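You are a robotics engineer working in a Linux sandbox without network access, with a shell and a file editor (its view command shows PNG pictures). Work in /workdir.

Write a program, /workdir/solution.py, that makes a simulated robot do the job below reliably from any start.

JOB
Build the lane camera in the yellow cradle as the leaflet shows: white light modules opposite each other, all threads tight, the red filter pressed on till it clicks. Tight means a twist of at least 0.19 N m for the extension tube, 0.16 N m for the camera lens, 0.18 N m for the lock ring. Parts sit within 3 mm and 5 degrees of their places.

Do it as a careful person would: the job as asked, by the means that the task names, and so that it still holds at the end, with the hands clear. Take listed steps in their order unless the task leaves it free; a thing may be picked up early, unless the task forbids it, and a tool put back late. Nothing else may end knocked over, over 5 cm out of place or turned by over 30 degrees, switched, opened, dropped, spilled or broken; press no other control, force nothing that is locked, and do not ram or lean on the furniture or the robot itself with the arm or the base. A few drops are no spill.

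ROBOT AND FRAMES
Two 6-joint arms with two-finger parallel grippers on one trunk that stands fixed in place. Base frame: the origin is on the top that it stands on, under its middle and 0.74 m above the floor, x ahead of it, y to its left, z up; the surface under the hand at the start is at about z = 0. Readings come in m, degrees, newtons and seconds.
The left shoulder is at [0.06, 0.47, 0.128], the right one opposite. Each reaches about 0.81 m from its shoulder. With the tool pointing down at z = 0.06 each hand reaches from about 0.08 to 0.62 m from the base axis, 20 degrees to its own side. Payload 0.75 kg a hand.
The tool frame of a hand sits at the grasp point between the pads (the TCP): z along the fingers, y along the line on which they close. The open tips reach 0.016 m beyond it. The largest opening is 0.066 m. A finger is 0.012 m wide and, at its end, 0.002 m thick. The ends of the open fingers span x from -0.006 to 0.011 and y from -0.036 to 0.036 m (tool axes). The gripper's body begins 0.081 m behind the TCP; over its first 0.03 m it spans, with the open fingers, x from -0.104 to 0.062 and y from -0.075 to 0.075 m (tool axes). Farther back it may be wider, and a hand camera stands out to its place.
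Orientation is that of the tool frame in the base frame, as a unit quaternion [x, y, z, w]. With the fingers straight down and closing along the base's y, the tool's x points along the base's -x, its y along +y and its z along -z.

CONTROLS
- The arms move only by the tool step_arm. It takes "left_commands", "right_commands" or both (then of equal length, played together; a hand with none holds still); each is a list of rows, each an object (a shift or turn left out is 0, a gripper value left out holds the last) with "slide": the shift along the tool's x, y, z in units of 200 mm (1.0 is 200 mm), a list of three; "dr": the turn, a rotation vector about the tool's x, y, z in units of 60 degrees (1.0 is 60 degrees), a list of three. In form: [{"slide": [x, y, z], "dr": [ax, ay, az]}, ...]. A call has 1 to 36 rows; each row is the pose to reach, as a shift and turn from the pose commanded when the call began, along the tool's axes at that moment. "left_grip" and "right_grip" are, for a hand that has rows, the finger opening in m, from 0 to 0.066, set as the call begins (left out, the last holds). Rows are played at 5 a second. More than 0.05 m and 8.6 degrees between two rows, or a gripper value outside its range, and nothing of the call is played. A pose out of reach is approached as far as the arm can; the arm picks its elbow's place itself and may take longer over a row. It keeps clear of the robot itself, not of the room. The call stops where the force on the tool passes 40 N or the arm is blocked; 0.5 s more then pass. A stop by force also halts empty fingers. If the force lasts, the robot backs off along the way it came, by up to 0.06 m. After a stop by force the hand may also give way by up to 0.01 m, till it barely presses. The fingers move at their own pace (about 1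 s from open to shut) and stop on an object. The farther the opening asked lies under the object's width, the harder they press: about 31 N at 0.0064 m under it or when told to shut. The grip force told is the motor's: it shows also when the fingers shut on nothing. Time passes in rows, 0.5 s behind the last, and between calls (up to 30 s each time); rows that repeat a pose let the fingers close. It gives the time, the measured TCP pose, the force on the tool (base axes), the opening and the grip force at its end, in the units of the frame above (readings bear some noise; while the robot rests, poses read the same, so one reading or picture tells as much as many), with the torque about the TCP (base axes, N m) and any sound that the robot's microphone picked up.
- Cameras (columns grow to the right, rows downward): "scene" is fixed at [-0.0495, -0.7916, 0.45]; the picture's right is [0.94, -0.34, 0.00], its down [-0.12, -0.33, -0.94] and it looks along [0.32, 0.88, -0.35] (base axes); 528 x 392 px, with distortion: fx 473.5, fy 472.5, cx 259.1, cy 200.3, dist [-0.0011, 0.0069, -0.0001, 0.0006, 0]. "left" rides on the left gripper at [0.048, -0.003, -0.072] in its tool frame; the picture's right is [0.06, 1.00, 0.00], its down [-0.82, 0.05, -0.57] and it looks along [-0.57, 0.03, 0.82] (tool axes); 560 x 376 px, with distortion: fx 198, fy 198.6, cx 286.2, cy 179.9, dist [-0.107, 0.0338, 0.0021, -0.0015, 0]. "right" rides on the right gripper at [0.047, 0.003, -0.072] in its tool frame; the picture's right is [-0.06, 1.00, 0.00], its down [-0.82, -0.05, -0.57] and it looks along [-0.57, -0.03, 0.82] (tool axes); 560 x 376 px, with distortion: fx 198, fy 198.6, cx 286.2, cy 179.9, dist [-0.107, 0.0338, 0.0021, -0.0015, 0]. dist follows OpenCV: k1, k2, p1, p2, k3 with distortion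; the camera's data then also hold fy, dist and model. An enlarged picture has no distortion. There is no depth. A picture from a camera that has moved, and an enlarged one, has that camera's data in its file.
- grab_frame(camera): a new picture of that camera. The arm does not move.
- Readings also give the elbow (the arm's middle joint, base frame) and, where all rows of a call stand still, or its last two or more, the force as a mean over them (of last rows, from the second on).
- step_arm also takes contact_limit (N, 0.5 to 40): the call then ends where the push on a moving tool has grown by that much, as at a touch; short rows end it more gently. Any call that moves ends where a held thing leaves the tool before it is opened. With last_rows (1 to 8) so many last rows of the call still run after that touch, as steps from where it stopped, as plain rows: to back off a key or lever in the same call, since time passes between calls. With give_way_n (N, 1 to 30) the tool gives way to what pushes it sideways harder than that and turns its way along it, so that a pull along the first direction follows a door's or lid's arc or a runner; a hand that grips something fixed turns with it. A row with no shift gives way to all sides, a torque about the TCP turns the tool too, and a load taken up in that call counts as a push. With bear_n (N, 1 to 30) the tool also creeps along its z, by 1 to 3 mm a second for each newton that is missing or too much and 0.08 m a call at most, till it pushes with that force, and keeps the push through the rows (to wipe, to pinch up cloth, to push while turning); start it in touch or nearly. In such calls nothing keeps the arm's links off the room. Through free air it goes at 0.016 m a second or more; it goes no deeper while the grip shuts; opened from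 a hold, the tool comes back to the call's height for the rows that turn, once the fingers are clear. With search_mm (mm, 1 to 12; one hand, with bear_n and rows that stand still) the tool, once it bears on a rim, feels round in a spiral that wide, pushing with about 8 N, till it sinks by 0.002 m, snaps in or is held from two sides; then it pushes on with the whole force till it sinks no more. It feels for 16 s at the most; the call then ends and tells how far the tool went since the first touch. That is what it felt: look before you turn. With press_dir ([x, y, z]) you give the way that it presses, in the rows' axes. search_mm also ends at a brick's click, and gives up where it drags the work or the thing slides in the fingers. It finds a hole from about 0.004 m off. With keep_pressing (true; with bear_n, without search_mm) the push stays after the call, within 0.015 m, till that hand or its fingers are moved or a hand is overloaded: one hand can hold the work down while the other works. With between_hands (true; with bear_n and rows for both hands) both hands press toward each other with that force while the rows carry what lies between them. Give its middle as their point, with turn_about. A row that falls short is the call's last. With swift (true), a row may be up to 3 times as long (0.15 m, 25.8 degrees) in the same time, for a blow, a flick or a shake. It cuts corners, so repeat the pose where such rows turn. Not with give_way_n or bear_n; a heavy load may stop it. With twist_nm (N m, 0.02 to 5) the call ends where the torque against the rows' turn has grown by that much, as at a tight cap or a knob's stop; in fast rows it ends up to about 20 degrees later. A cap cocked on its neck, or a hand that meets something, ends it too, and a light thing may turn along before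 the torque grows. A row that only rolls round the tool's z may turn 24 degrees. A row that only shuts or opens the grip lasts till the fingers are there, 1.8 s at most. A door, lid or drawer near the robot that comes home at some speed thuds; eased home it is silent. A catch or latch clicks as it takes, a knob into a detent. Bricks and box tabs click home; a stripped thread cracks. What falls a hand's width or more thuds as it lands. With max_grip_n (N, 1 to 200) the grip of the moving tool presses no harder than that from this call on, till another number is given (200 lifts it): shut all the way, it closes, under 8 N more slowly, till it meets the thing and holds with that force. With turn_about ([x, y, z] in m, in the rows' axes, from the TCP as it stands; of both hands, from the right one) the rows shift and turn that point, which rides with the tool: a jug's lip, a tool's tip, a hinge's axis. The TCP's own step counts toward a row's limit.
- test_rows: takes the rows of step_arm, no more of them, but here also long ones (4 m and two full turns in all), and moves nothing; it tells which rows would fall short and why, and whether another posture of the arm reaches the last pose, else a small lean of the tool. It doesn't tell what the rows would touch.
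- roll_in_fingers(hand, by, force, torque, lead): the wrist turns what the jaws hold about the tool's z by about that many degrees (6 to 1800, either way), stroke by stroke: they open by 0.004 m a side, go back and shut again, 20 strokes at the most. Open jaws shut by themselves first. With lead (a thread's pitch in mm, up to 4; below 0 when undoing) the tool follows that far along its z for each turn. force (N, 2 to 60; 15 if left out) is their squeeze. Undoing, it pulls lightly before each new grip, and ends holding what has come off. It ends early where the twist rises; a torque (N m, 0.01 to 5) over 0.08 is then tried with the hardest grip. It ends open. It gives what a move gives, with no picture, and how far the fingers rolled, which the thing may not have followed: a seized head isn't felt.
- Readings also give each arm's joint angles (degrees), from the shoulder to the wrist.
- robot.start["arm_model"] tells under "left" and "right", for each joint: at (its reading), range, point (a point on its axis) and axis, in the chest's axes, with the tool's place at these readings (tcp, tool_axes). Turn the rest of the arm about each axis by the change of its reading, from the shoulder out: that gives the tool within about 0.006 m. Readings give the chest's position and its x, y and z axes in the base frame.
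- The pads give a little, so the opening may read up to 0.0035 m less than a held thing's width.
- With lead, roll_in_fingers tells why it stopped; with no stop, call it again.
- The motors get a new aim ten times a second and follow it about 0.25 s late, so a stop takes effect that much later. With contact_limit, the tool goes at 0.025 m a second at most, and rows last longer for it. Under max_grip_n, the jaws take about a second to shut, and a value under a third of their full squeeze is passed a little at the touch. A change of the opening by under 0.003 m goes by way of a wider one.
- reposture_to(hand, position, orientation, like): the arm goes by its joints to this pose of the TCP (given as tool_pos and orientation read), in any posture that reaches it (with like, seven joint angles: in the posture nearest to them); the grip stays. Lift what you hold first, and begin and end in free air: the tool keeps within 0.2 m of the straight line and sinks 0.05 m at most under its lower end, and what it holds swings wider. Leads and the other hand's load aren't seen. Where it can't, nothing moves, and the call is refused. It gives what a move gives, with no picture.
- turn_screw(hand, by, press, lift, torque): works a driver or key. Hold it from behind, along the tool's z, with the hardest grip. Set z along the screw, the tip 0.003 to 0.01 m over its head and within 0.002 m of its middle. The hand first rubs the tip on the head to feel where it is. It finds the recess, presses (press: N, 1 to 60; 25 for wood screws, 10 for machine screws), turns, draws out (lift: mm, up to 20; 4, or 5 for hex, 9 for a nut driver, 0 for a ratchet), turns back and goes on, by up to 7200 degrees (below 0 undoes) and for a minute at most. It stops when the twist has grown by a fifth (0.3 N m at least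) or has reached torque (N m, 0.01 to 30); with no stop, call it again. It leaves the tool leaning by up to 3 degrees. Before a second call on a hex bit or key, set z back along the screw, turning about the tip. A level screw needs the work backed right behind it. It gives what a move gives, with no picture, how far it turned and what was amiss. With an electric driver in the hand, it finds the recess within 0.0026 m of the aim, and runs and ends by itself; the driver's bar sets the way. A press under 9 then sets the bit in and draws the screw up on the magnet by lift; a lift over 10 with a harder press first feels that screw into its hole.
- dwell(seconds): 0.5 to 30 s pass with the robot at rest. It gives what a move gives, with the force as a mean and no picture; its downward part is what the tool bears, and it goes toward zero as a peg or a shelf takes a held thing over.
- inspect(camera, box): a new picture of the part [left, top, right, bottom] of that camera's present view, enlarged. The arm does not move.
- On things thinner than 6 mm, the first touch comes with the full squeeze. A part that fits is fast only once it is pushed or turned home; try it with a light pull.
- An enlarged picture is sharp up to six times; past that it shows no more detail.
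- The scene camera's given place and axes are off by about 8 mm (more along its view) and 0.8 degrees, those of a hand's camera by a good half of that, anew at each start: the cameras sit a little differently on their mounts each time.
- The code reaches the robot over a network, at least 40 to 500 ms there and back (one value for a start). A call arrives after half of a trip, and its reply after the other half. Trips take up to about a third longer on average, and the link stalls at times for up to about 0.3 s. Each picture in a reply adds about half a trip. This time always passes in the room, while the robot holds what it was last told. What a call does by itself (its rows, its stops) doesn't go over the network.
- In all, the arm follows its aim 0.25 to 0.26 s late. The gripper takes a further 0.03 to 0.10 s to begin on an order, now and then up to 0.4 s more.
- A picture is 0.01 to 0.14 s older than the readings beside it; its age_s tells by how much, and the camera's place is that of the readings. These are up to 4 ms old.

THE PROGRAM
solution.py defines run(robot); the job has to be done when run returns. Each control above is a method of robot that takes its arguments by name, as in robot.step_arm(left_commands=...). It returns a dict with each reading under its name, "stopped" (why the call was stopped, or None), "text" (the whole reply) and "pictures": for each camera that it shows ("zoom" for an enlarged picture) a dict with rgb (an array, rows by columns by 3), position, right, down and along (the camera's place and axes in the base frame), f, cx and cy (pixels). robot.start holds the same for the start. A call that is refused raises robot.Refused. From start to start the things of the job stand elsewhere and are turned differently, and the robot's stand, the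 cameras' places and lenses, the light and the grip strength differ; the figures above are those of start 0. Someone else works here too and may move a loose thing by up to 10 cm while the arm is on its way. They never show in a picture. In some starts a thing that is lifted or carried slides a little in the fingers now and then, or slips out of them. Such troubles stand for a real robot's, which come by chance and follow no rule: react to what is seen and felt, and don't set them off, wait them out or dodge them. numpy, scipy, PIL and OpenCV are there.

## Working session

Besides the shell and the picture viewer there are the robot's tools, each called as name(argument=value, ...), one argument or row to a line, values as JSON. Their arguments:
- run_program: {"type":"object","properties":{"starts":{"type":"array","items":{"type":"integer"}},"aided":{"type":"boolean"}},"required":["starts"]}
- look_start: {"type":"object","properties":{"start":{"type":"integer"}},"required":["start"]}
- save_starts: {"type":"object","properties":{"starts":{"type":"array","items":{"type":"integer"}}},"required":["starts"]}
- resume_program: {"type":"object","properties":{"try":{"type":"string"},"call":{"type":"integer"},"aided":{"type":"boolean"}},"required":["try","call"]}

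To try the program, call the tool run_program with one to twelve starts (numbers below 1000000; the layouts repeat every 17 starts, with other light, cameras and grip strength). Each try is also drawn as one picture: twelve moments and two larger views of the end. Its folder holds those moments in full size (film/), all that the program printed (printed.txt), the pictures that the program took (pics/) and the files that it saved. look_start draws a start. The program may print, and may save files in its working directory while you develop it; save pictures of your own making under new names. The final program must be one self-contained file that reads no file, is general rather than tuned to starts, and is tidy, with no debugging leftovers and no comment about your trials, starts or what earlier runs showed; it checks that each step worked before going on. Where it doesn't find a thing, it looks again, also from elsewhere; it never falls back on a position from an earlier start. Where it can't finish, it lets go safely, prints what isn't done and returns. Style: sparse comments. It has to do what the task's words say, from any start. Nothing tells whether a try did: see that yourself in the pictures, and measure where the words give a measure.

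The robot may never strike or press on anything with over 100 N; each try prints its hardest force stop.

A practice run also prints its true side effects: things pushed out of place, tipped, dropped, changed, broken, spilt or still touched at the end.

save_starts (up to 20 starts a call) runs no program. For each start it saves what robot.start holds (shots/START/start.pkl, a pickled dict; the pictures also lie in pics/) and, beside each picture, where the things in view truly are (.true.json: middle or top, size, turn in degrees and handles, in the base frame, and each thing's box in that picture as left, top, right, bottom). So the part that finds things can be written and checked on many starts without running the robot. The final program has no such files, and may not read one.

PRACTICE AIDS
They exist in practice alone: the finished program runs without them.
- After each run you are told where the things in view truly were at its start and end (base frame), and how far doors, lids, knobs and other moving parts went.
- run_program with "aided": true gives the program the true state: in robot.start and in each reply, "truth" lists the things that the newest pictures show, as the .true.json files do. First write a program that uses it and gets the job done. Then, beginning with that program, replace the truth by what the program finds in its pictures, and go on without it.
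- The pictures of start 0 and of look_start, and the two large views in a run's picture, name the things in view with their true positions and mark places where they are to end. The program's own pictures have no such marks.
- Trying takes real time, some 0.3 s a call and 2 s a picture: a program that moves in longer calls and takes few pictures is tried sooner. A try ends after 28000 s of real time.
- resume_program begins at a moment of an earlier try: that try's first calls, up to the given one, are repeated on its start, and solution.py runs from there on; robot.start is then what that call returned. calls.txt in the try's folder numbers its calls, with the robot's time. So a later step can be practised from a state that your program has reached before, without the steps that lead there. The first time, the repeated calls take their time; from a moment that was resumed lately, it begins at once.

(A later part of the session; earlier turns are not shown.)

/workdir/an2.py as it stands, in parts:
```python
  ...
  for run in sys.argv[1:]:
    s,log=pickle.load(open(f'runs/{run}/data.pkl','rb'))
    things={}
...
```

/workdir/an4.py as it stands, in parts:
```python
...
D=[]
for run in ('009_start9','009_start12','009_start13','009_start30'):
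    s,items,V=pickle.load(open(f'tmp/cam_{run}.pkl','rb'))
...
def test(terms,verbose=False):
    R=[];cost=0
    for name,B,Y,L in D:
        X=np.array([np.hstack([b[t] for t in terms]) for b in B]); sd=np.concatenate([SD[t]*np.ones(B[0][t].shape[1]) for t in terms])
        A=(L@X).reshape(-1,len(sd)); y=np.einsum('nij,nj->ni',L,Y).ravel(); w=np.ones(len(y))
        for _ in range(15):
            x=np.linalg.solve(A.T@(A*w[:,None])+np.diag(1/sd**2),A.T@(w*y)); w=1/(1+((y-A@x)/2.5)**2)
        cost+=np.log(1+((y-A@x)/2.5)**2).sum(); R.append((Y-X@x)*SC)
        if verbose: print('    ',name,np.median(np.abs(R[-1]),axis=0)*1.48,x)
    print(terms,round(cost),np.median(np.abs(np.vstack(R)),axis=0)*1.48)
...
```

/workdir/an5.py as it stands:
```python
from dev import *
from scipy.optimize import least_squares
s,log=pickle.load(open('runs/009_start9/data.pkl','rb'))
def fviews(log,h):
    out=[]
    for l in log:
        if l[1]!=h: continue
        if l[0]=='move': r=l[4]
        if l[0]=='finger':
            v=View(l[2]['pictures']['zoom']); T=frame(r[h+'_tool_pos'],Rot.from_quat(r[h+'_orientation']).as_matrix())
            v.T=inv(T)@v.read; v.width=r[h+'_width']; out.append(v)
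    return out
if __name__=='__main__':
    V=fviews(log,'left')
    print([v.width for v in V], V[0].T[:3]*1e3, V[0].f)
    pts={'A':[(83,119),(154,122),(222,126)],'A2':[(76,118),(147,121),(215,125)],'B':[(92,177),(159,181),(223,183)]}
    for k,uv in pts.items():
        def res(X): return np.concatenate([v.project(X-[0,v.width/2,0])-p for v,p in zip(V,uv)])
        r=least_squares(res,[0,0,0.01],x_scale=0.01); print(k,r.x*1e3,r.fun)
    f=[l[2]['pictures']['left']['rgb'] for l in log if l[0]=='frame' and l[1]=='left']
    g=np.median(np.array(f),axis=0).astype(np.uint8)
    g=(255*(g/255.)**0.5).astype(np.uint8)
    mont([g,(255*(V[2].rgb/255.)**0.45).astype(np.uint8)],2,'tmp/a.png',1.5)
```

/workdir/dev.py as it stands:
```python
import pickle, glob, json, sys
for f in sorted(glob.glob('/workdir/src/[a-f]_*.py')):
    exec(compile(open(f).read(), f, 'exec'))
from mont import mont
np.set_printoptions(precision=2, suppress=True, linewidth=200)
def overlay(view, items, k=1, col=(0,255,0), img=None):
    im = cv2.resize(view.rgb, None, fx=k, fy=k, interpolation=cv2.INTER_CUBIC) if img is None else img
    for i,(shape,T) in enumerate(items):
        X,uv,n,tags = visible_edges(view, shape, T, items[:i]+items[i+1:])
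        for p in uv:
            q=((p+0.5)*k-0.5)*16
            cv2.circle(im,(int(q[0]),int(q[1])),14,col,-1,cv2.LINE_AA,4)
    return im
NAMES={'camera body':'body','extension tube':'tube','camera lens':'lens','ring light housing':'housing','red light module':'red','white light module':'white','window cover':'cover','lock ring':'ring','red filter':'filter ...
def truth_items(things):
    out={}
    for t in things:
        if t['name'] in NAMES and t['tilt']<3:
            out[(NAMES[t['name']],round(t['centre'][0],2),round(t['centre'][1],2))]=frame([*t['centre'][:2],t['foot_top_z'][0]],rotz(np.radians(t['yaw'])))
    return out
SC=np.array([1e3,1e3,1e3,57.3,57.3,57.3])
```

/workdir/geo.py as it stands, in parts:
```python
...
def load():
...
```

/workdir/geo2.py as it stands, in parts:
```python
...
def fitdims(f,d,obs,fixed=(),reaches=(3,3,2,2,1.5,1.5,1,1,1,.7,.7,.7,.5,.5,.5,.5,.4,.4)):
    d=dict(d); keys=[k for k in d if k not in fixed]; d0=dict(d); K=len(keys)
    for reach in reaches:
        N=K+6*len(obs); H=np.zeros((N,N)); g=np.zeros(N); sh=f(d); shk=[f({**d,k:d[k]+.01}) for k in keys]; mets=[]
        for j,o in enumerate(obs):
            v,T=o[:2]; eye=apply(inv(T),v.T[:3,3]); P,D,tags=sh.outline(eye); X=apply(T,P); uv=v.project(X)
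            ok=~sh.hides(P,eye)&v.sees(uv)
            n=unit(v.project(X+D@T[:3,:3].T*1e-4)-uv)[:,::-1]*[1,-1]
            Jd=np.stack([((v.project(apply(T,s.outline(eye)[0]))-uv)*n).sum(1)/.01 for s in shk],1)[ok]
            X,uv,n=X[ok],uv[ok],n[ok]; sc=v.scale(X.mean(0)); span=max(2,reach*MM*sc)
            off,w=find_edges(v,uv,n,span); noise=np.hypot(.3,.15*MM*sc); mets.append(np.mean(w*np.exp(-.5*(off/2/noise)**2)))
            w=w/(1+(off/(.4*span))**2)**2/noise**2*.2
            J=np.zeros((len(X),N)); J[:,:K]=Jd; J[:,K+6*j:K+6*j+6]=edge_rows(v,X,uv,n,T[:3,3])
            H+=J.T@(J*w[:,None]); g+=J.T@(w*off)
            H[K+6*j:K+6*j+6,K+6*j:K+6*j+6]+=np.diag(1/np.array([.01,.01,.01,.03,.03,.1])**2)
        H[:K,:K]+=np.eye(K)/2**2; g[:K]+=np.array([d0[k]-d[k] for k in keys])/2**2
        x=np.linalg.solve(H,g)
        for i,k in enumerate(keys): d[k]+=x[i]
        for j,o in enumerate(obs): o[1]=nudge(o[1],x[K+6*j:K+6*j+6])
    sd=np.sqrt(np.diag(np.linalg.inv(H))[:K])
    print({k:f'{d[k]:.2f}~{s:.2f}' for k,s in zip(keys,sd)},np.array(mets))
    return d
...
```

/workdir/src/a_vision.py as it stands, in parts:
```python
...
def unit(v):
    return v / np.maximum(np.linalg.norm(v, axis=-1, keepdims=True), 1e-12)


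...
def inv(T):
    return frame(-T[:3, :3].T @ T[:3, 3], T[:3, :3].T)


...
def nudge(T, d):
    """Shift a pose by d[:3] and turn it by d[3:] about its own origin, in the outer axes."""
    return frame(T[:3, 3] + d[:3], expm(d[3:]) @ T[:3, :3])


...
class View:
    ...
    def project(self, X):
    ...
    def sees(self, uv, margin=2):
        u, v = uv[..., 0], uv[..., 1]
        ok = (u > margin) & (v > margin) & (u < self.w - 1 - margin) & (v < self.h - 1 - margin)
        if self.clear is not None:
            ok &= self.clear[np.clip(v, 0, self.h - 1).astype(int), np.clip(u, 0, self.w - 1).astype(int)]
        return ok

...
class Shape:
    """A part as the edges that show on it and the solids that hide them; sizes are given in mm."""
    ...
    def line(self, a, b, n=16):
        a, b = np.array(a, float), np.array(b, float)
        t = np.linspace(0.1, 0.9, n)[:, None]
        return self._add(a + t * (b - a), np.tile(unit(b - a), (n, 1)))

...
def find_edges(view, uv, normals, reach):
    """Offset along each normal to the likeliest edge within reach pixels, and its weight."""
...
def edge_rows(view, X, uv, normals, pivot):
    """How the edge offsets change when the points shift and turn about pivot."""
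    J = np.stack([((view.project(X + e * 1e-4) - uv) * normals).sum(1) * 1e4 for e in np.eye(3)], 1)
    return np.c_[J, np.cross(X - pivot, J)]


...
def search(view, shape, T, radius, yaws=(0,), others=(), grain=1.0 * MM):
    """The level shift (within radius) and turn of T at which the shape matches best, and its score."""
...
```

View /workdir/tmp/a.png

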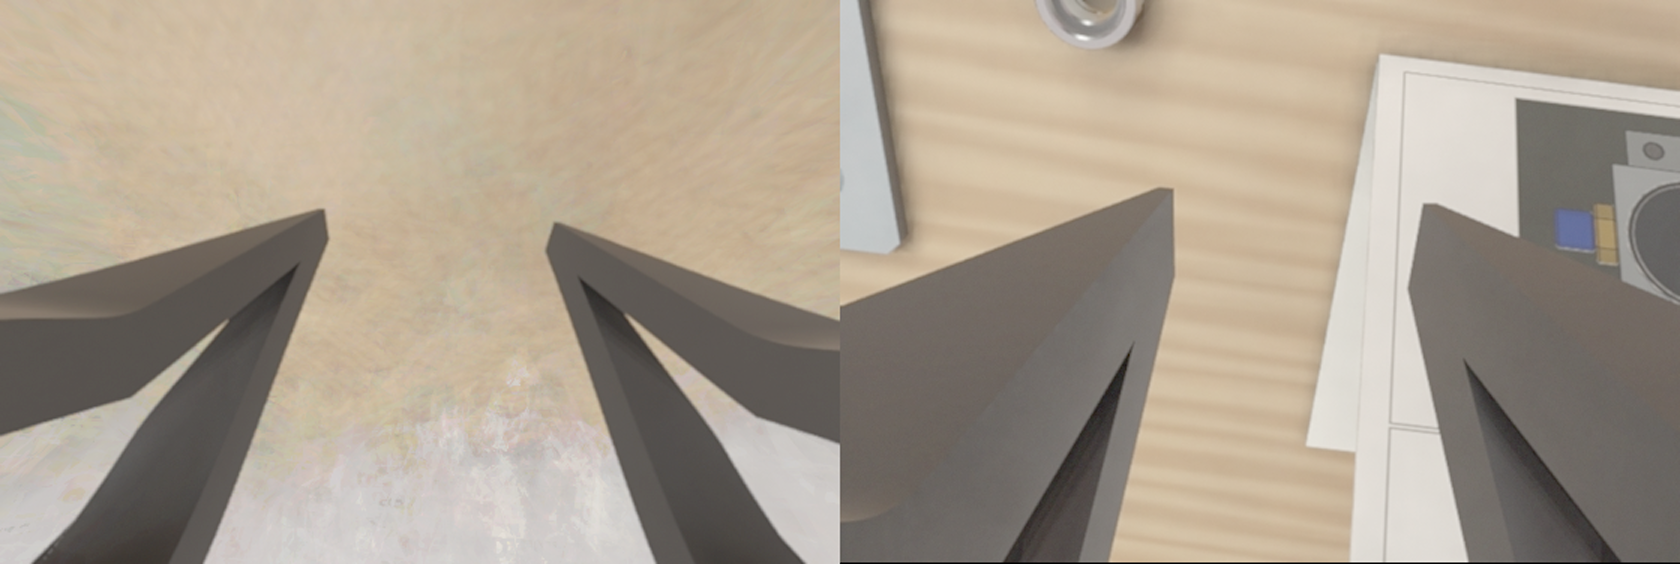

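```bash
cd /workdir; cat > an6.py <<'EOF'
from an5 import *
import io,contextlib
with contextlib.redirect_stdout(io.StringIO()):
    import an4
def mounts(terms):
    out={}
    for name,B,Y,L in an4.D:
        X=np.array([np.hstack([b[t] for t in terms]) for b in B]); sd=np.concatenate([an4.SD[t]*np.ones(B[0][t].shape[1]) for t in terms])
        A=(L@X).reshape(-1,len(sd)); y=np.einsum('nij,nj->ni',L,Y).ravel(); w=np.ones(len(y))
        for _ in range(15):
            x=np.linalg.solve(A.T@(A*w[:,None])+np.diag(1/sd**2),A.T@(w*y)); w=1/(1+((y-A@x)/2.5)**2)
        out[name]=x[6:12]; print(name,x)
    return out
M=mounts(['off','mount','l0'])
def finger(d,w):
    s=Shape()
    for sg in(-1,1):
        f=lambda x,y,z:[x,sg*(w*500+y),z]
        s.line(f(d['ax'],d['ay'],d['az']),f(d['bx'],d['by'],d['bz']),10)
        s.line(f(d['bx'],d['by'],d['bz']),f(d['cx'],d['cy'],-15),24)
        s.line(f(d['ax'],d['ay']+d['t'],d['az']),f(d['dx'],d['dy'],-5),24)
    return s
d=dict(ax=11.4,ay=0,az=12.3,bx=1.9,by=0,bz=11.7,cx=-8,cy=0,dx=14,dy=8,t=1.05)
V=fviews(log,'left')
for v in V: v.T=nudge(v.T,M['9l']/SC)
def tri(uvs,z):
    def res(p):
        o=[]
        for v,uv in zip(V,uvs):
            a=v.project(np.array(P0)*1e-3-[0,v.width/2,0]); b=v.project(np.array([p[0],-p[1],z])*1e-3-[0,v.width/2,0]); t=unit(b-a); o.append((uv[0]-a[0])*t[1]-(uv[1]-a[1])*t[0])
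        return o
    r=least_squares(res,[0,3.]); print(r.x,r.fun); return r.x
P0=[1.9,0,11.7]; d['cx'],d['cy']=tri([(18,372),(102,372),(183,372)],-15)
P0=[11.4,-1.05,12.3]; d['dx'],d['dy']=tri([(0,140),(0,162),(0,205)],-5)
cams={}
for run in ('009_start9','009_start12','009_start13','009_start30'):
    s,log=pickle.load(open(f'runs/{run}/data.pkl','rb'))
    for h in('left','right'):
        n=run[9:]+h[0]
        if n not in M: continue
        V=fviews(log,h)[:4]; best=None
        for v in V: v.nom=v.T.copy()
        for dz in range(-12,13,2):
            m=M[n]/SC+np.r_[-0.57*dz*1e-3,0,0.82*dz*1e-3,0,0,0]; v=V[2]; v.T=nudge(v.nom,m)
            v.T=np.diag([-1,1,-1,1.])@v.T
            T,sc=search(v,finger(d,v.width),np.diag([-1,1,-1,1.]),0.012,grain=0.4e-3)
            if best is None or sc>best[0]: best=(sc,m-np.r_[T[:3,3]*[-1,1,-1],0,0,0])
        cams[n]=[V,best[1]]; print(n,best[0],best[1]*SC)
keys=list(d); K=len(keys)
for reach in (2,2,1.5,1.5,1,1,1,.7,.7,.5,.5,.4,.4,.4,.4):
    N=K+6*len(cams); H=np.zeros((N,N)); g=np.zeros(N); mets=[]
    for j,(n,(V,m)) in enumerate(cams.items()):
        sl=slice(K+6*j,K+6*j+6); e=[]
        for v in V:
            v.T=nudge(v.nom,m); sh=finger(d,v.width); X=sh.points; uv=v.project(X); ok=v.sees(uv)
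            nn=unit(v.project(X+sh.tangents*1e-4)-uv)[:,::-1]*[1,-1]
            Jd=np.stack([((v.project(finger({**d,k:d[k]+.01},v.width).points)-uv)*nn).sum(1)/.01 for k in keys],1)[ok]
            X,uv,nn=X[ok],uv[ok],nn[ok]; span=max(2,reach*7); off,w=find_edges(v,uv,nn,span); e.append(np.median(np.abs(off)))
            w=w/(1+(off/(.4*span))**2)**2/.5**2*.2
            J=np.zeros((len(X),N)); J[:,:K]=Jd; J[:,sl]=-edge_rows(v,X,uv,nn,v.T[:3,3])
            H+=J.T@(J*w[:,None]); g+=J.T@(w*off)
        W=1/(np.array([1,1,2,.3,.3,.5])/SC)**2; H[sl,sl]+=np.diag(W); g[sl]+=W*(M[n]/SC-m); mets.append(np.mean(e))
    H[:K,:K]+=np.eye(K)*.1
    x=np.linalg.solve(H,g)
    for i,k in enumerate(keys): d[k]+=x[i]
    for j,c in enumerate(cams.values()): c[1]=c[1]+x[K+6*j:K+6*j+6]
sd=np.sqrt(np.diag(np.linalg.inv(H)))
print({k:f'{d[k]:.2f}~{s:.2f}' for k,s in zip(keys,sd)},np.array(mets))
for n,(V,m) in cams.items(): print(n,m*SC,m*SC-M[n])
EOF
python3 an6.py
```

```text
9l [-0.75  0.41 -0.45  1.92 -1.98  2.   -3.77 -1.78  8.59  0.04 -0.2   0.   -9.59  4.9   3.09  0.25  0.13  0.09]
9r [-0.67 -0.04  0.12  2.15  1.25  0.54 -6.19 -3.46  4.86  0.45  0.37  0.45  3.34 -2.48  1.98  0.31  0.13 -0.08]
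12r [-0.82 -0.73 -0.6   3.    1.65 -2.09 -3.72 -3.08 -1.57  0.18 -0.09 -0.12  1.51 -2.29 -0.54  0.23  0.98 -0.1 ]
13l [-0.24  0.15 -0.13  1.27 -0.58 -0.99  4.22 -0.11 -3.3   0.56  0.21  0.12  0.27  2.68  3.43 -0.12  0.14  0.03]
13r [-0.55 -0.72  0.07  1.95  0.92 -1.23 -1.26 -1.18  4.4  -0.04 -0.29  0.02  2.86 -1.83 -0.51  0.22  0.64 -0.07]
30l [-0.52 -0.38  0.07  1.35 -0.64 -1.57 -0.42 -2.84 -8.8  -0.19  0.69  0.19 -2.44 -0.09  4.31  0.4   0.34  0.06]
30r [-0.53 -0.61 -0.1   1.88  0.95 -1.18 -8.77  0.51  0.55  0.14  0.2  -0.09  2.91 -2.23  0.2   0.24  0.65 -0.06]
[-11.19   2.88] [ 0.03 -0.05  0.03]
[ 4.76 27.87] [ 5.37 -5.2   1.58]
9l 0.7822507619857788 [-2.11 -1.02  6.95  0.04 -0.2   0.  ]
9r 0.6444658637046814 [-3.63 -4.29 -0.06  0.45  0.37  0.45]
12r 0.6339472532272339 [-2.37 -2.71 -4.85  0.18 -0.09 -0.12]
13l 0.8861333131790161 [ 5.55 -0.06 -6.58  0.56  0.21  0.12]
13r 0.7957313060760498 [ 0.06 -0.83  1.12 -0.04 -0.29  0.02]
30l 0.7183572053909302 [  1.35  -4.   -12.08  -0.19   0.69   0.19]
30r 0.6099024415016174 [-7.36  0.06 -2.73  0.14  0.2  -0.09]
{'ax': '7.85~0.41', 'ay': '-0.05~0.03', 'az': '15.61~0.72', 'bx': '-1.18~0.41', 'by': '-0.12~0.02', 'bz': '15.49~0.72', 'cx': '-12.37~0.46', 'cy': '3.02~0.08', 'dx': '18.18~0.53', 'dy': '-2.06~0.19', 't': '3.36~0.04'} [0.5  0.27 0.59 0.44 0.8  1.16 0.38]
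9l [-4.31 -1.91 10.63 -0.29 -0.17 -0.36] [-0.54 -0.13  2.04 -0.33  0.02 -0.36]
9r [-5.21 -4.38  3.86  0.57  0.38  0.08] [ 0.98 -0.92 -1.    0.12  0.01 -0.37]
12r [-3.68 -1.75 -1.79  0.61 -0.04  0.2 ] [ 0.05  1.33 -0.22  0.43  0.06  0.33]
13l [ 3.53 -0.53 -3.81  0.47  0.25 -0.23] [-0.69 -0.41 -0.51 -0.09  0.04 -0.36]
13r [-1.38 -1.19  4.1  -0.16 -0.22 -0.05] [-0.12 -0.   -0.3  -0.12  0.07 -0.08]
30l [-0.12 -3.93 -7.85  0.    0.48  0.36] [ 0.3  -1.1   0.95  0.2  -0.21  0.16]
30r [-8.75  0.48 -0.4   0.21  0.2   0.17] [ 0.02 -0.03 -0.95  0.08  0.    0.25]
```

```bash
cd /workdir && ls && ls src runs shots && cat src/a_vision.py
```

```text
an1.py
an2.py
an3.py
an4.py
an5.py
an6.py
dev.py
exp_kin.py
geo.py
geo2.py
kin.py
mont.py
pics
runs
shots
solution.py
src
start0
tmp
runs:
002_start0
003_start9
004_start0
005_start0
005_start14
005_start3
006_start1
006_start10
006_start11
006_start12
006_start13
006_start2
006_start4
006_start5
006_start6
006_start7
006_start8
006_start9
007_start15
007_start16
008_start15
008_start9
009_start12
009_start13
009_start30
009_start9

shots:
0
1
10
11
12
13
14
15
16
2
3
4
5
6
7
8
9

src:
a_vision.py
b_kin.py
c_parts.py
import numpy as np
import cv2
from scipy.spatial.transform import Rotation as Rot

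MM = 1e-3
UP = np.array([0.0, 0.0, 1.0])


def unit(v):
    return v / np.maximum(np.linalg.norm(v, axis=-1, keepdims=True), 1e-12)


def expm(w):
    return cv2.Rodrigues(np.asarray(w, float))[0]


def logm(R):
    return Rot.from_matrix(R).as_rotvec()


def rotz(a):
    return expm([0, 0, a])


def frame(p=(0, 0, 0), R=None):
    T = np.eye(4)
    T[:3, 3] = p
    if R is not None:
        T[:3, :3] = R
    return T


def inv(T):
    return frame(-T[:3, :3].T @ T[:3, 3], T[:3, :3].T)


def apply(T, X):
    return X @ T[:3, :3].T + T[:3, 3]


def nudge(T, d):
    """Shift a pose by d[:3] and turn it by d[3:] about its own origin, in the outer axes."""
    return frame(T[:3, 3] + d[:3], expm(d[3:]) @ T[:3, :3])


def diff(A, B):
    return np.r_[A[:3, 3] - B[:3, 3], logm(A[:3, :3] @ B[:3, :3].T)]


class View:
    """A picture with its lens; T is the camera's pose in the frame that is worked in."""

    def __init__(self, pic):
        self.rgb = pic['rgb']
        self.h, self.w = self.rgb.shape[:2]
        self.f = np.array([pic['f'], pic.get('fy', pic['f'])])
        self.c = np.array([pic['cx'], pic['cy']])
        self.dist = np.array(pic.get('dist', np.zeros(5)), float)
        axes = np.array([pic['right'], pic['down'], pic['along']]).T
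        self.read = frame(pic['position'], Rot.from_matrix(axes).as_matrix())
        self.T = self.read.copy()
        self.img = cv2.GaussianBlur(np.sqrt(self.rgb.astype(np.float32) + 8), (0, 0), 0.7)
        self.clear = None

    def project(self, X):
        c = (X - self.T[:3, 3]) @ self.T[:3, :3]
        z = np.maximum(c[..., 2], 1e-3)
        x, y = c[..., 0] / z, c[..., 1] / z
        k1, k2, p1, p2, _ = self.dist
        if k1:
            r2 = np.minimum(x * x + y * y, 9)
            g = 1 + k1 * r2 + k2 * r2 * r2
            x, y = (x * g + 2 * p1 * x * y + p2 * (r2 + 2 * x * x), y * g + p1 * (r2 + 2 * y * y) + 2 * p2 * x * y)
        return np.stack([x, y], -1) * self.f + self.c

    def rays(self, uv):
        uv = np.asarray(uv, float)
        K = np.array([[self.f[0], 0, self.c[0]], [0, self.f[1], self.c[1]], [0, 0, 1]])
        stop = (cv2.TERM_CRITERIA_COUNT, 30, 0)
        n = cv2.undistortPointsIter(uv.reshape(-1, 1, 2), K, self.dist, None, None, stop).reshape(-1, 2)
        return (unit(np.c_[n, np.ones(len(n))]) @ self.T[:3, :3].T).reshape(uv.shape[:-1] + (3,))

    def on_plane(self, uv, z):
        d = self.rays(uv)
        return self.T[:3, 3] + d * ((z - self.T[2, 3]) / np.minimum(d[..., 2:], -1e-3))

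    def sees(self, uv, margin=2):
        u, v = uv[..., 0], uv[..., 1]
        ok = (u > margin) & (v > margin) & (u < self.w - 1 - margin) & (v < self.h - 1 - margin)
        if self.clear is not None:
            ok &= self.clear[np.clip(v, 0, self.h - 1).astype(int), np.clip(u, 0, self.w - 1).astype(int)]
        return ok

    def sample(self, img, uv):
        flat = uv.reshape(-1, 2).astype(np.float32)
        n = len(flat)
        flat = np.pad(flat, ((0, -n % 256), (0, 0))).reshape(-1, 256, 2)
        out = cv2.remap(img, flat, None, cv2.INTER_LINEAR, borderMode=cv2.BORDER_REPLICATE)
        return out.reshape((-1,) + img.shape[2:])[:n].reshape(uv.shape[:-1] + img.shape[2:])

    def scale(self, X):
        """Pixels for each metre at X."""
        return self.f[0] / max((X - self.T[:3, 3]) @ self.T[:3, 2], 0.02)


class Shape:
    """A part as the edges that show on it and the solids that hide them; sizes are given in mm."""

    def __init__(self):
        self.points, self.tangents, self.tags = np.zeros((0, 3)), np.zeros((0, 3)), np.zeros(0, int)
        self.sides, self.tubes, self.boxes = [], [], []

    def _add(self, points, tangents):
        self.tags = np.r_[self.tags, np.full(len(points), self.tags.max(initial=-1) + 1)]
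        self.points = np.vstack([self.points, points * MM])
        self.tangents = np.vstack([self.tangents, tangents])
        return self

    def circle(self, r, z, at=(0, 0), n=60):
        a = (np.arange(n) + 0.5) * 2 * np.pi / n
        c, s = np.cos(a), np.sin(a)
        return self._add(np.c_[at[0] + r * c, at[1] + r * s, np.full(n, z)], np.c_[-s, c, 0 * a])

    def line(self, a, b, n=16):
        a, b = np.array(a, float), np.array(b, float)
        t = np.linspace(0.1, 0.9, n)[:, None]
        return self._add(a + t * (b - a), np.tile(unit(b - a), (n, 1)))

    def rect(self, hx, hy, z, n=16):
        c = [(hx, hy, z), (-hx, hy, z), (-hx, -hy, z), (hx, -hy, z)]
        for i in range(4):
            self.line(c[i - 1], c[i], n)
        return self

    def tube(self, r_in, r_out, z0, z1, side=0):
        self.tubes.append(np.array([r_in, r_out, z0, z1]) * MM)
        if side:
            self.sides.append((r_out * MM, z0 * MM, z1 * MM, side))
        return self

    def box(self, lo, hi):
        self.boxes.append(np.array([lo, hi]) * MM)
        return self

    def outline(self, eye):
        """Edge points, tangents and tags for a camera at eye, in the part's frame."""
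        P, D, G = [self.points], [self.tangents], [self.tags]
        tag = self.tags.max(initial=-1)
        rho, bearing = np.hypot(eye[0], eye[1]), np.arctan2(eye[1], eye[0])
        for r, z0, z1, n in self.sides:
            for sign in (1, -1):
                tag += 1
                a = bearing + sign * np.arccos(min(r / max(rho, 1e-6), 1))
                P.append(np.c_[np.full(n, r * np.cos(a)), np.full(n, r * np.sin(a)),
                               z0 + (z1 - z0) * np.linspace(0.12, 0.88, n)])
                D.append(np.tile(UP, (n, 1)))
                G.append(np.full(n, tag))
        return np.vstack(P), np.vstack(D), np.concatenate(G)

    def hides(self, P, eye, slack=0.25 * MM):
        """Which of the points P lie behind this part as seen from eye."""
        d = eye - P
        d = np.where(np.abs(d) < 1e-9, 1e-9, d)
        hit = np.zeros(len(P), bool)
        a, b, c = (d[:, :2] ** 2).sum(1), (P[:, :2] * d[:, :2]).sum(1), (P[:, :2] ** 2).sum(1)
        for r_in, r_out, z0, z1 in self.tubes:
            ta, tb = (z0 + slack - P[:, 2]) / d[:, 2], (z1 - slack - P[:, 2]) / d[:, 2]
            t0, t1 = np.maximum(np.minimum(ta, tb), 0), np.minimum(np.maximum(ta, tb), 1)
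            tm = np.clip(-b / a, t0, np.maximum(t0, t1))
            near = a * tm * tm + 2 * b * tm + c
            far = np.maximum(a * t0 * t0 + 2 * b * t0, a * t1 * t1 + 2 * b * t1) + c
            hit |= (t1 > t0) & (near < (r_out - slack) ** 2) & (far > (r_in + slack if r_in else 0) ** 2)
        for lo, hi in self.boxes:
            ta, tb = (lo + slack - P) / d, (hi - slack - P) / d
            hit |= np.minimum(np.maximum(ta, tb).min(1), 1) > np.maximum(np.minimum(ta, tb).max(1), 0)
        return hit


def visible_edges(view, shape, T, others=()):
    """The shape's edges that the view should show: points, pixels, pixel normals and tags."""
    eye = view.T[:3, 3]
    local = apply(inv(T), eye)
    P, D, tags = shape.outline(local)
    ok = ~shape.hides(P, local)
    X = apply(T, P)
    for other, To in others:
        back = inv(To)
        ok &= ~other.hides(apply(back, X), apply(back, eye), -0.7 * MM)
    uv = view.project(X)
    t = view.project(X + D @ T[:3, :3].T * 1e-4) - uv
    ok &= view.sees(uv) & ((X - eye) @ view.T[:3, 2] > 0.02)
    return X[ok], uv[ok], unit(t[ok])[:, ::-1] * [1, -1], tags[ok]


def find_edges(view, uv, normals, reach):
    """Offset along each normal to the likeliest edge within reach pixels, and its weight."""
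    n = int(np.ceil(reach)) + 2
    s = np.arange(-n, n + 1.0)
    along = normals[:, ::-1] * [1, -1]
    at = uv[:, None, None] + s[:, None, None] * normals[:, None, None] \
        + np.array([-1.5, 0, 1.5])[:, None] * along[:, None, None]
    colour = view.sample(view.img, at).mean(2)
    g = np.linalg.norm(colour[:, 2:] - colour[:, :-2], axis=-1)
    mid = g[:, 1:-1]
    worth = np.where((mid >= g[:, :-2]) & (mid >= g[:, 2:]), mid / (mid + 1.2), 0) * np.exp(-(s[2:-2] / reach) ** 2)
    k = worth.argmax(1)
    i = np.arange(len(uv))
    lo, peak, hi = g[i, k], g[i, k + 1], g[i, k + 2]
    offset = s[2:-2][k] + np.clip(0.5 * (lo - hi) / np.minimum(lo - 2 * peak + hi, -1e-6), -0.5, 0.5)
    return offset, np.where(worth[i, k] > 0, np.clip((peak - 0.2) / 0.6, 0, 1), 0)


def edge_rows(view, X, uv, normals, pivot):
    """How the edge offsets change when the points shift and turn about pivot."""
    J = np.stack([((view.project(X + e * 1e-4) - uv) * normals).sum(1) * 1e4 for e in np.eye(3)], 1)
    return np.c_[J, np.cross(X - pivot, J)]


def edge_field(view, shrink):
    """Edge direction (as a doubled angle) times edge strength, at a reduced size."""
    img = cv2.resize(view.img, None, fx=shrink, fy=shrink, interpolation=cv2.INTER_AREA) if shrink < 1 else view.img
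    gx, gy = (cv2.Sobel(img, cv2.CV_32F, *d, ksize=3, scale=0.25) for d in ((1, 0), (0, 1)))
    xx, yy, xy = (gx * gx).sum(2), (gy * gy).sum(2), (gx * gy).sum(2)
    field = np.dstack([xx - yy, 2 * xy]) / (xx + yy + 0.8 ** 2)[..., None]
    return cv2.GaussianBlur(field, (0, 0), 0.6)


def search(view, shape, T, radius, yaws=(0,), others=(), grain=1.0 * MM):
    """The level shift (within radius) and turn of T at which the shape matches best, and its score."""
    middle = apply(T, shape.points.mean(0))
    scale = view.scale(middle)
    shrink = min(1.0, 1 / (scale * grain))
    field = edge_field(view, shrink)
    n = int(radius * scale * shrink) + 1
    field = cv2.copyMakeBorder(field, n, n, n, n, cv2.BORDER_CONSTANT)
    best = (-1.0, T)
    for yaw in yaws:
        Ty = nudge(T, np.r_[0, 0, 0, 0, 0, yaw])
        _, uv, normals, _ = visible_edges(view, shape, Ty, others)
        if len(uv) < 20:
            continue
        px = np.round((uv + 0.5) * shrink - 0.5).astype(int).clip(0, np.array(field.shape[1::-1]) - 2 * n - 1)
        lo, hi = px.min(0), px.max(0) + 1
        stencil = np.zeros((hi[1] - lo[1], hi[0] - lo[0], 2), np.float32)
        doubled = np.c_[normals[:, 0] ** 2 - normals[:, 1] ** 2, 2 * normals[:, 0] * normals[:, 1]]
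        np.add.at(stencil, (px[:, 1] - lo[1], px[:, 0] - lo[0]), doubled / len(uv))
        scores = cv2.matchTemplate(field[lo[1]:hi[1] + 2 * n, lo[0]:hi[0] + 2 * n], stencil, cv2.TM_CCORR)
        _, score, _, at = cv2.minMaxLoc(scores)
        if score > best[0]:
            found = view.on_plane(view.project(middle) + (np.array(at) - n) / shrink, middle[2])
            best = (score, nudge(Ty, np.r_[found - middle, 0, 0, 0]))
    return best[1], best[0]


def edge_terms(view, shape, T, reach, others=()):
    """Normal equations of the edge fit for a nudge of T, and the share of edges that are met."""
    X, uv, normals, _ = visible_edges(view, shape, T, others)
    if len(X) < 12:
        return np.zeros((6, 6)), np.zeros(6), 0.0
    scale = view.scale(X.mean(0))
    span = max(reach * scale, 2.0)
    offset, weight = find_edges(view, uv, normals, span)
    noise = np.hypot(0.3, 0.15 * MM * scale)
    met = np.mean(weight * np.exp(-0.5 * (offset / (2 * noise)) ** 2))
    weight = weight / (1 + (offset / (0.4 * span)) ** 2) ** 2 / noise ** 2 * min(1.0, 40 / len(X))
    J = edge_rows(view, X, uv, normals, T[:3, 3])
    return J.T @ (J * weight[:, None]), J.T @ (weight * offset), met


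def fit(view, shape, T, prior, sigma, others=(), reaches=(2.0, 1.5, 1.0, 1.0, 0.7, 0.7, 0.5, 0.5, 0.5)):
    """Refine T on the picture's edges, held to prior by sigma. Gives pose, information and match."""
    W = np.diag(1 / np.asarray(sigma, float) ** 2) if np.ndim(sigma) == 1 else np.linalg.inv(sigma)
    for reach in reaches:
        H, g, met = edge_terms(view, shape, T, reach * MM, others)
        T = nudge(T, np.linalg.solve(H + W, g + W @ diff(prior, T)))
    return T, H, met
```

```bash
cd /workdir && cat src/b_kin.py src/c_parts.py dev.py exp_kin.py mont.py
```

```text
class Chain:
    """Kinematics of one arm from the robot's own arm model."""
    USED = [0, 1, 3, 4, 5, 6]

    def __init__(self, start, side):
        m = start['arm_model'][side]
        chest = frame(start['chest position'], np.array(start['chest axes']).T)
        self.at = np.radians(m['at'])[self.USED]
        self.range = np.radians(m['range'])[self.USED]
        self.point = apply(chest, np.array(m['point'])[self.USED])
        self.axis = unit(np.array(m['axis'])[self.USED] @ chest[:3, :3].T)
        self.tool = chest @ frame(m['tcp'], Rot.from_matrix(np.array(m['tool_axes']).T).as_matrix())

    def forward(self, q):
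        """Tool pose, and a point and the direction of each joint's axis."""
        T, points, axes = np.eye(4), np.zeros((6, 3)), np.zeros((6, 3))
        for i in range(6):
            points[i], axes[i] = apply(T, self.point[i]), T[:3, :3] @ self.axis[i]
            R = expm(self.axis[i] * (q[i] - self.at[i]))
            T = T @ frame(self.point[i] - R @ self.point[i], R)
        return T @ self.tool, points, axes

    def jacobian(self, q):
        T, points, axes = self.forward(q)
        return T, np.vstack([np.cross(axes, T[:3, 3] - points).T, axes.T])

    def inverse(self, goal, q):
        """Joint angles near q that reach goal, and the miss that remains."""
        weight = np.array([1, 1, 1, 0.2, 0.2, 0.2])
        for _ in range(40):
            T, J = self.jacobian(q)
            e = diff(goal, T) * weight
            if np.linalg.norm(e) < 1e-6:
                break
            J = J * weight[:, None]
            dq = J.T @ np.linalg.solve(J @ J.T + 1e-5 * np.eye(6), e)
            q = np.clip(q + dq * min(1, 0.4 / np.abs(dq).max()), self.range[:, 0], self.range[:, 1])
        return q, np.linalg.norm(e)


def down(p, yaw, pitch=0.0):
    """Tool pose at p, fingers down, its camera looking towards yaw; pitch tips the fingers that way."""
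    return frame(p, rotz(yaw) @ expm([0, -pitch, 0]) @ np.diag([-1.0, 1.0, -1.0]))


def cradle_shape():
    s = Shape().rect(45, 60, 6.2, 24).rect(32, 32, 26.4).rect(32, 32, 6.2).rect(22.8, 22.8, 6.2)
    for x in (-1, 1):
        for y in (-1, 1):
            s.circle(4.9, 7.4, (33.1 * x, 49.3 * y), 16).line([32 * x, 32 * y, 6], [32 * x, 32 * y, 26], 6)
    for lo, hi in (([-32, -32], [-23, 32]), ([23, -32], [32, 32]), ([-32, -32], [32, -23]), ([-32, 23], [32, 32])):
        s.box(lo + [0], hi + [25])
    return s


def body_shape():
    s = Shape().rect(22, 22, 46.2).rect(22, 22, 0).circle(17.4, 52).circle(13.05, 52).circle(17.4, 46.2)
    for x in (-22, 22):
        for y in (-22, 22):
            s.line([x, y, 0], [x, y, 46], 10)
    return s.box([-22, -22, 0], [22, 22, 46.2]).tube(13, 17.4, 46, 52)


POCKETS = [(38.65 * np.cos(k * np.pi / 3), 38.65 * np.sin(k * np.pi / 3)) for k in range(6)]


def housing_shape():
    s = Shape().circle(54, 13.7, n=100).circle(54, 0, n=100).circle(22.9, 28).circle(15.55, 28).circle(22.9, 13.7)
    for at in POCKETS:
        s.circle(10.4, 13.7, at, 30)
    return s.tube(15.5, 54, 0, 13.7).tube(15.5, 22.9, 0, 28)


def module_shape():
    return Shape().circle(10, 19.1).circle(7.8, 20.1).circle(4.8, 20.3).circle(10, 0).tube(0, 10, 0, 19.2, 10)


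SHAPES = {
    'cradle': cradle_shape(),
    'body': body_shape(),
    'tube': Shape().circle(16.9, 23).circle(13.9, 23).circle(10.25, 17.4).circle(17, 5.2)
    .tube(13.9, 16.9, 5.2, 23, 6).tube(10.25, 17, 5.2, 17.4),
    'lens': Shape().circle(15, 88).circle(11.1, 88).circle(15, 82.8).circle(21, 33).circle(21, 5.5).circle(19.9, 19.1)
    .circle(12.5, 0).tube(0, 15, 33, 88, 20).tube(0, 21, 5.5, 16, 5).tube(0, 21, 22, 33, 5).tube(0, 12.5, 0, 5.5),
    'housing': housing_shape(),
    'red': module_shape(),
    'white': module_shape(),
    'cover': Shape().circle(54, 3.5, n=100).circle(50.5, 3.5, n=100).circle(23.9, 15).circle(16.4, 15)
    .circle(23.9, 3.5).circle(16.4, 0).tube(16.4, 23.9, 0, 15),
    'ring': Shape().circle(21.85, 13).circle(15.7, 13).circle(15.8, 0).circle(22, 0).tube(15.8, 22, 0, 13, 5),
    'filter': Shape().circle(15.7, 17).circle(12.5, 15.9).circle(16, 5.5).tube(0, 16, 5.5, 15.8, 5),
}
import pickle, glob, json, sys
for f in sorted(glob.glob('/workdir/src/[a-f]_*.py')):
    exec(compile(open(f).read(), f, 'exec'))
from mont import mont
np.set_printoptions(precision=2, suppress=True, linewidth=200)
def overlay(view, items, k=1, col=(0,255,0), img=None):
    im = cv2.resize(view.rgb, None, fx=k, fy=k, interpolation=cv2.INTER_CUBIC) if img is None else img
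    for i,(shape,T) in enumerate(items):
        X,uv,n,tags = visible_edges(view, shape, T, items[:i]+items[i+1:])
        for p in uv:
            q=((p+0.5)*k-0.5)*16
            cv2.circle(im,(int(q[0]),int(q[1])),14,col,-1,cv2.LINE_AA,4)
    return im
NAMES={'camera body':'body','extension tube':'tube','camera lens':'lens','ring light housing':'housing','red light module':'red','white light module':'white','window cover':'cover','lock ring':'ring','red filter':'filter'}
def truth_items(things):
    out={}
    for t in things:
        if t['name'] in NAMES and t['tilt']<3:
            out[(NAMES[t['name']],round(t['centre'][0],2),round(t['centre'][1],2))]=frame([*t['centre'][:2],t['foot_top_z'][0]],rotz(np.radians(t['yaw'])))
    return out
SC=np.array([1e3,1e3,1e3,57.3,57.3,57.3])

import pickle
class A:
    def __init__(s, robot, side, log):
        s.robot, s.side, s.log = robot, side, log
        s.chain = Chain(robot.start, side); s.q = s.chain.at.copy(); s.cmd = s.chain.tool.copy()
    def play(s, poses, **kw):
        rows=[]
        for T in poses:
            d=inv(s.cmd)@T
            rows.append({'slide':list(d[:3,3]/0.2),'dr':list(logm(d[:3,:3])/np.radians(60))})
        r=s.robot.step_arm(**{s.side+'_commands':rows},**kw)
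        q0=s.q; qs=[]
        for T in poses: s.q=s.chain.inverse(T,s.q)[0]; qs.append(s.q)
        s.cmd=poses[-1]
        s.log.append(('move',s.side,q0,qs,r))
        return r
    def go(s, T, **kw):
        d=diff(T,s.cmd); n=int(max(np.linalg.norm(d[:3])/0.03,np.linalg.norm(d[3:])/np.radians(8),0.5))+1
        return s.play([nudge(s.cmd,d*k/n) for k in range(1,n+1)],**kw)
    def goq(s, qs):
        return s.play([s.chain.forward(q)[0] for q in qs])
    def shot(s, tag, box=None):
        r=s.robot.grab_frame(camera=s.side) if box is None else s.robot.inspect(camera=s.side, box=box)
        s.log.append((tag,s.side,r)); return r
def run(robot):
    log=[]; rng=np.random.default_rng(int(robot.start['left_tool_pos'][1]*1e4))
    arms={h:A(robot,h,log) for h in('left','right')}
    hold=[t for t in robot.start['truth'] if t['name']=='module holder'][0]['centre']
    cr=np.array([hold[0],hold[1]+0.29,0])
    for h,s in(('left',1),('right',-1)): arms[h].go(down([0.28,0.42*s,0.25],0))
    for h,s in(('left',1),('right',-1)):
        a=arms[h]; sh=np.array([0.06,0.47*s])
        for w in (0.066,0.045,0.025,0.01,0.0,0.066):
            a.play([a.cmd]*3,**{h+'_grip':w})
            a.shot('finger',[190,100,380,228]); 
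        a.shot('frame')
        n=0
        while n<26:
            p=np.array([rng.uniform(0.14,0.36),s*rng.uniform(-0.05,0.33),rng.uniform(0.13,0.24)])
            az=np.arctan2(*(p[:2]-sh)[::-1]); yaw=rng.uniform(-1,1)*1.7+az*0.5
            T=down(p,yaw,rng.choice([0,0,0,0.3,-0.3]))
            if np.linalg.norm(p[:2])<0.2 or a.chain.inverse(T,a.q)[1]>1e-4 or np.linalg.norm(p[:2]-sh)>0.53 or np.linalg.norm(diff(T,a.cmd)[3:])>2.8: continue
            a.go(T); a.play([a.cmd]); a.shot('frame'); n+=1
        u=unit(cr[:2]-sh); az=np.arctan2(u[1],u[0])
        a.go(down([*(sh+u*min(0.5,np.linalg.norm(cr[:2]-sh)-0.03)),0.13],az)); q=a.q.copy()
        for j in range(6):
            for sg in(1,-1):
                e=np.eye(6)[j]*sg*np.radians(3)
                a.goq([q+e,q+e,q+e/2,q,q]); a.shot('lash')
        a.go(down([0.28,0.42*s,0.25],0))
    pickle.dump((robot.start,log),open('data.pkl','wb'))
import numpy as np, cv2
def mont(ims, cols, path, scale=1.0, bgr=False):
    h=max(i.shape[0] for i in ims); w=max(i.shape[1] for i in ims)
    ims=[cv2.copyMakeBorder(i if i.ndim==3 else cv2.cvtColor(i,cv2.COLOR_GRAY2RGB),0,h-i.shape[0],0,w-i.shape[1],cv2.BORDER_CONSTANT) for i in ims]
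    while len(ims)%cols: ims.append(ims[0]*0)
    m=np.vstack([np.hstack(ims[i:i+cols]) for i in range(0,len(ims),cols)])
    if scale!=1: m=cv2.resize(m,None,fx=scale,fy=scale,interpolation=cv2.INTER_AREA if scale<1 else cv2.INTER_CUBIC)
    cv2.imwrite(path,m if bgr else m[...,::-1])
```

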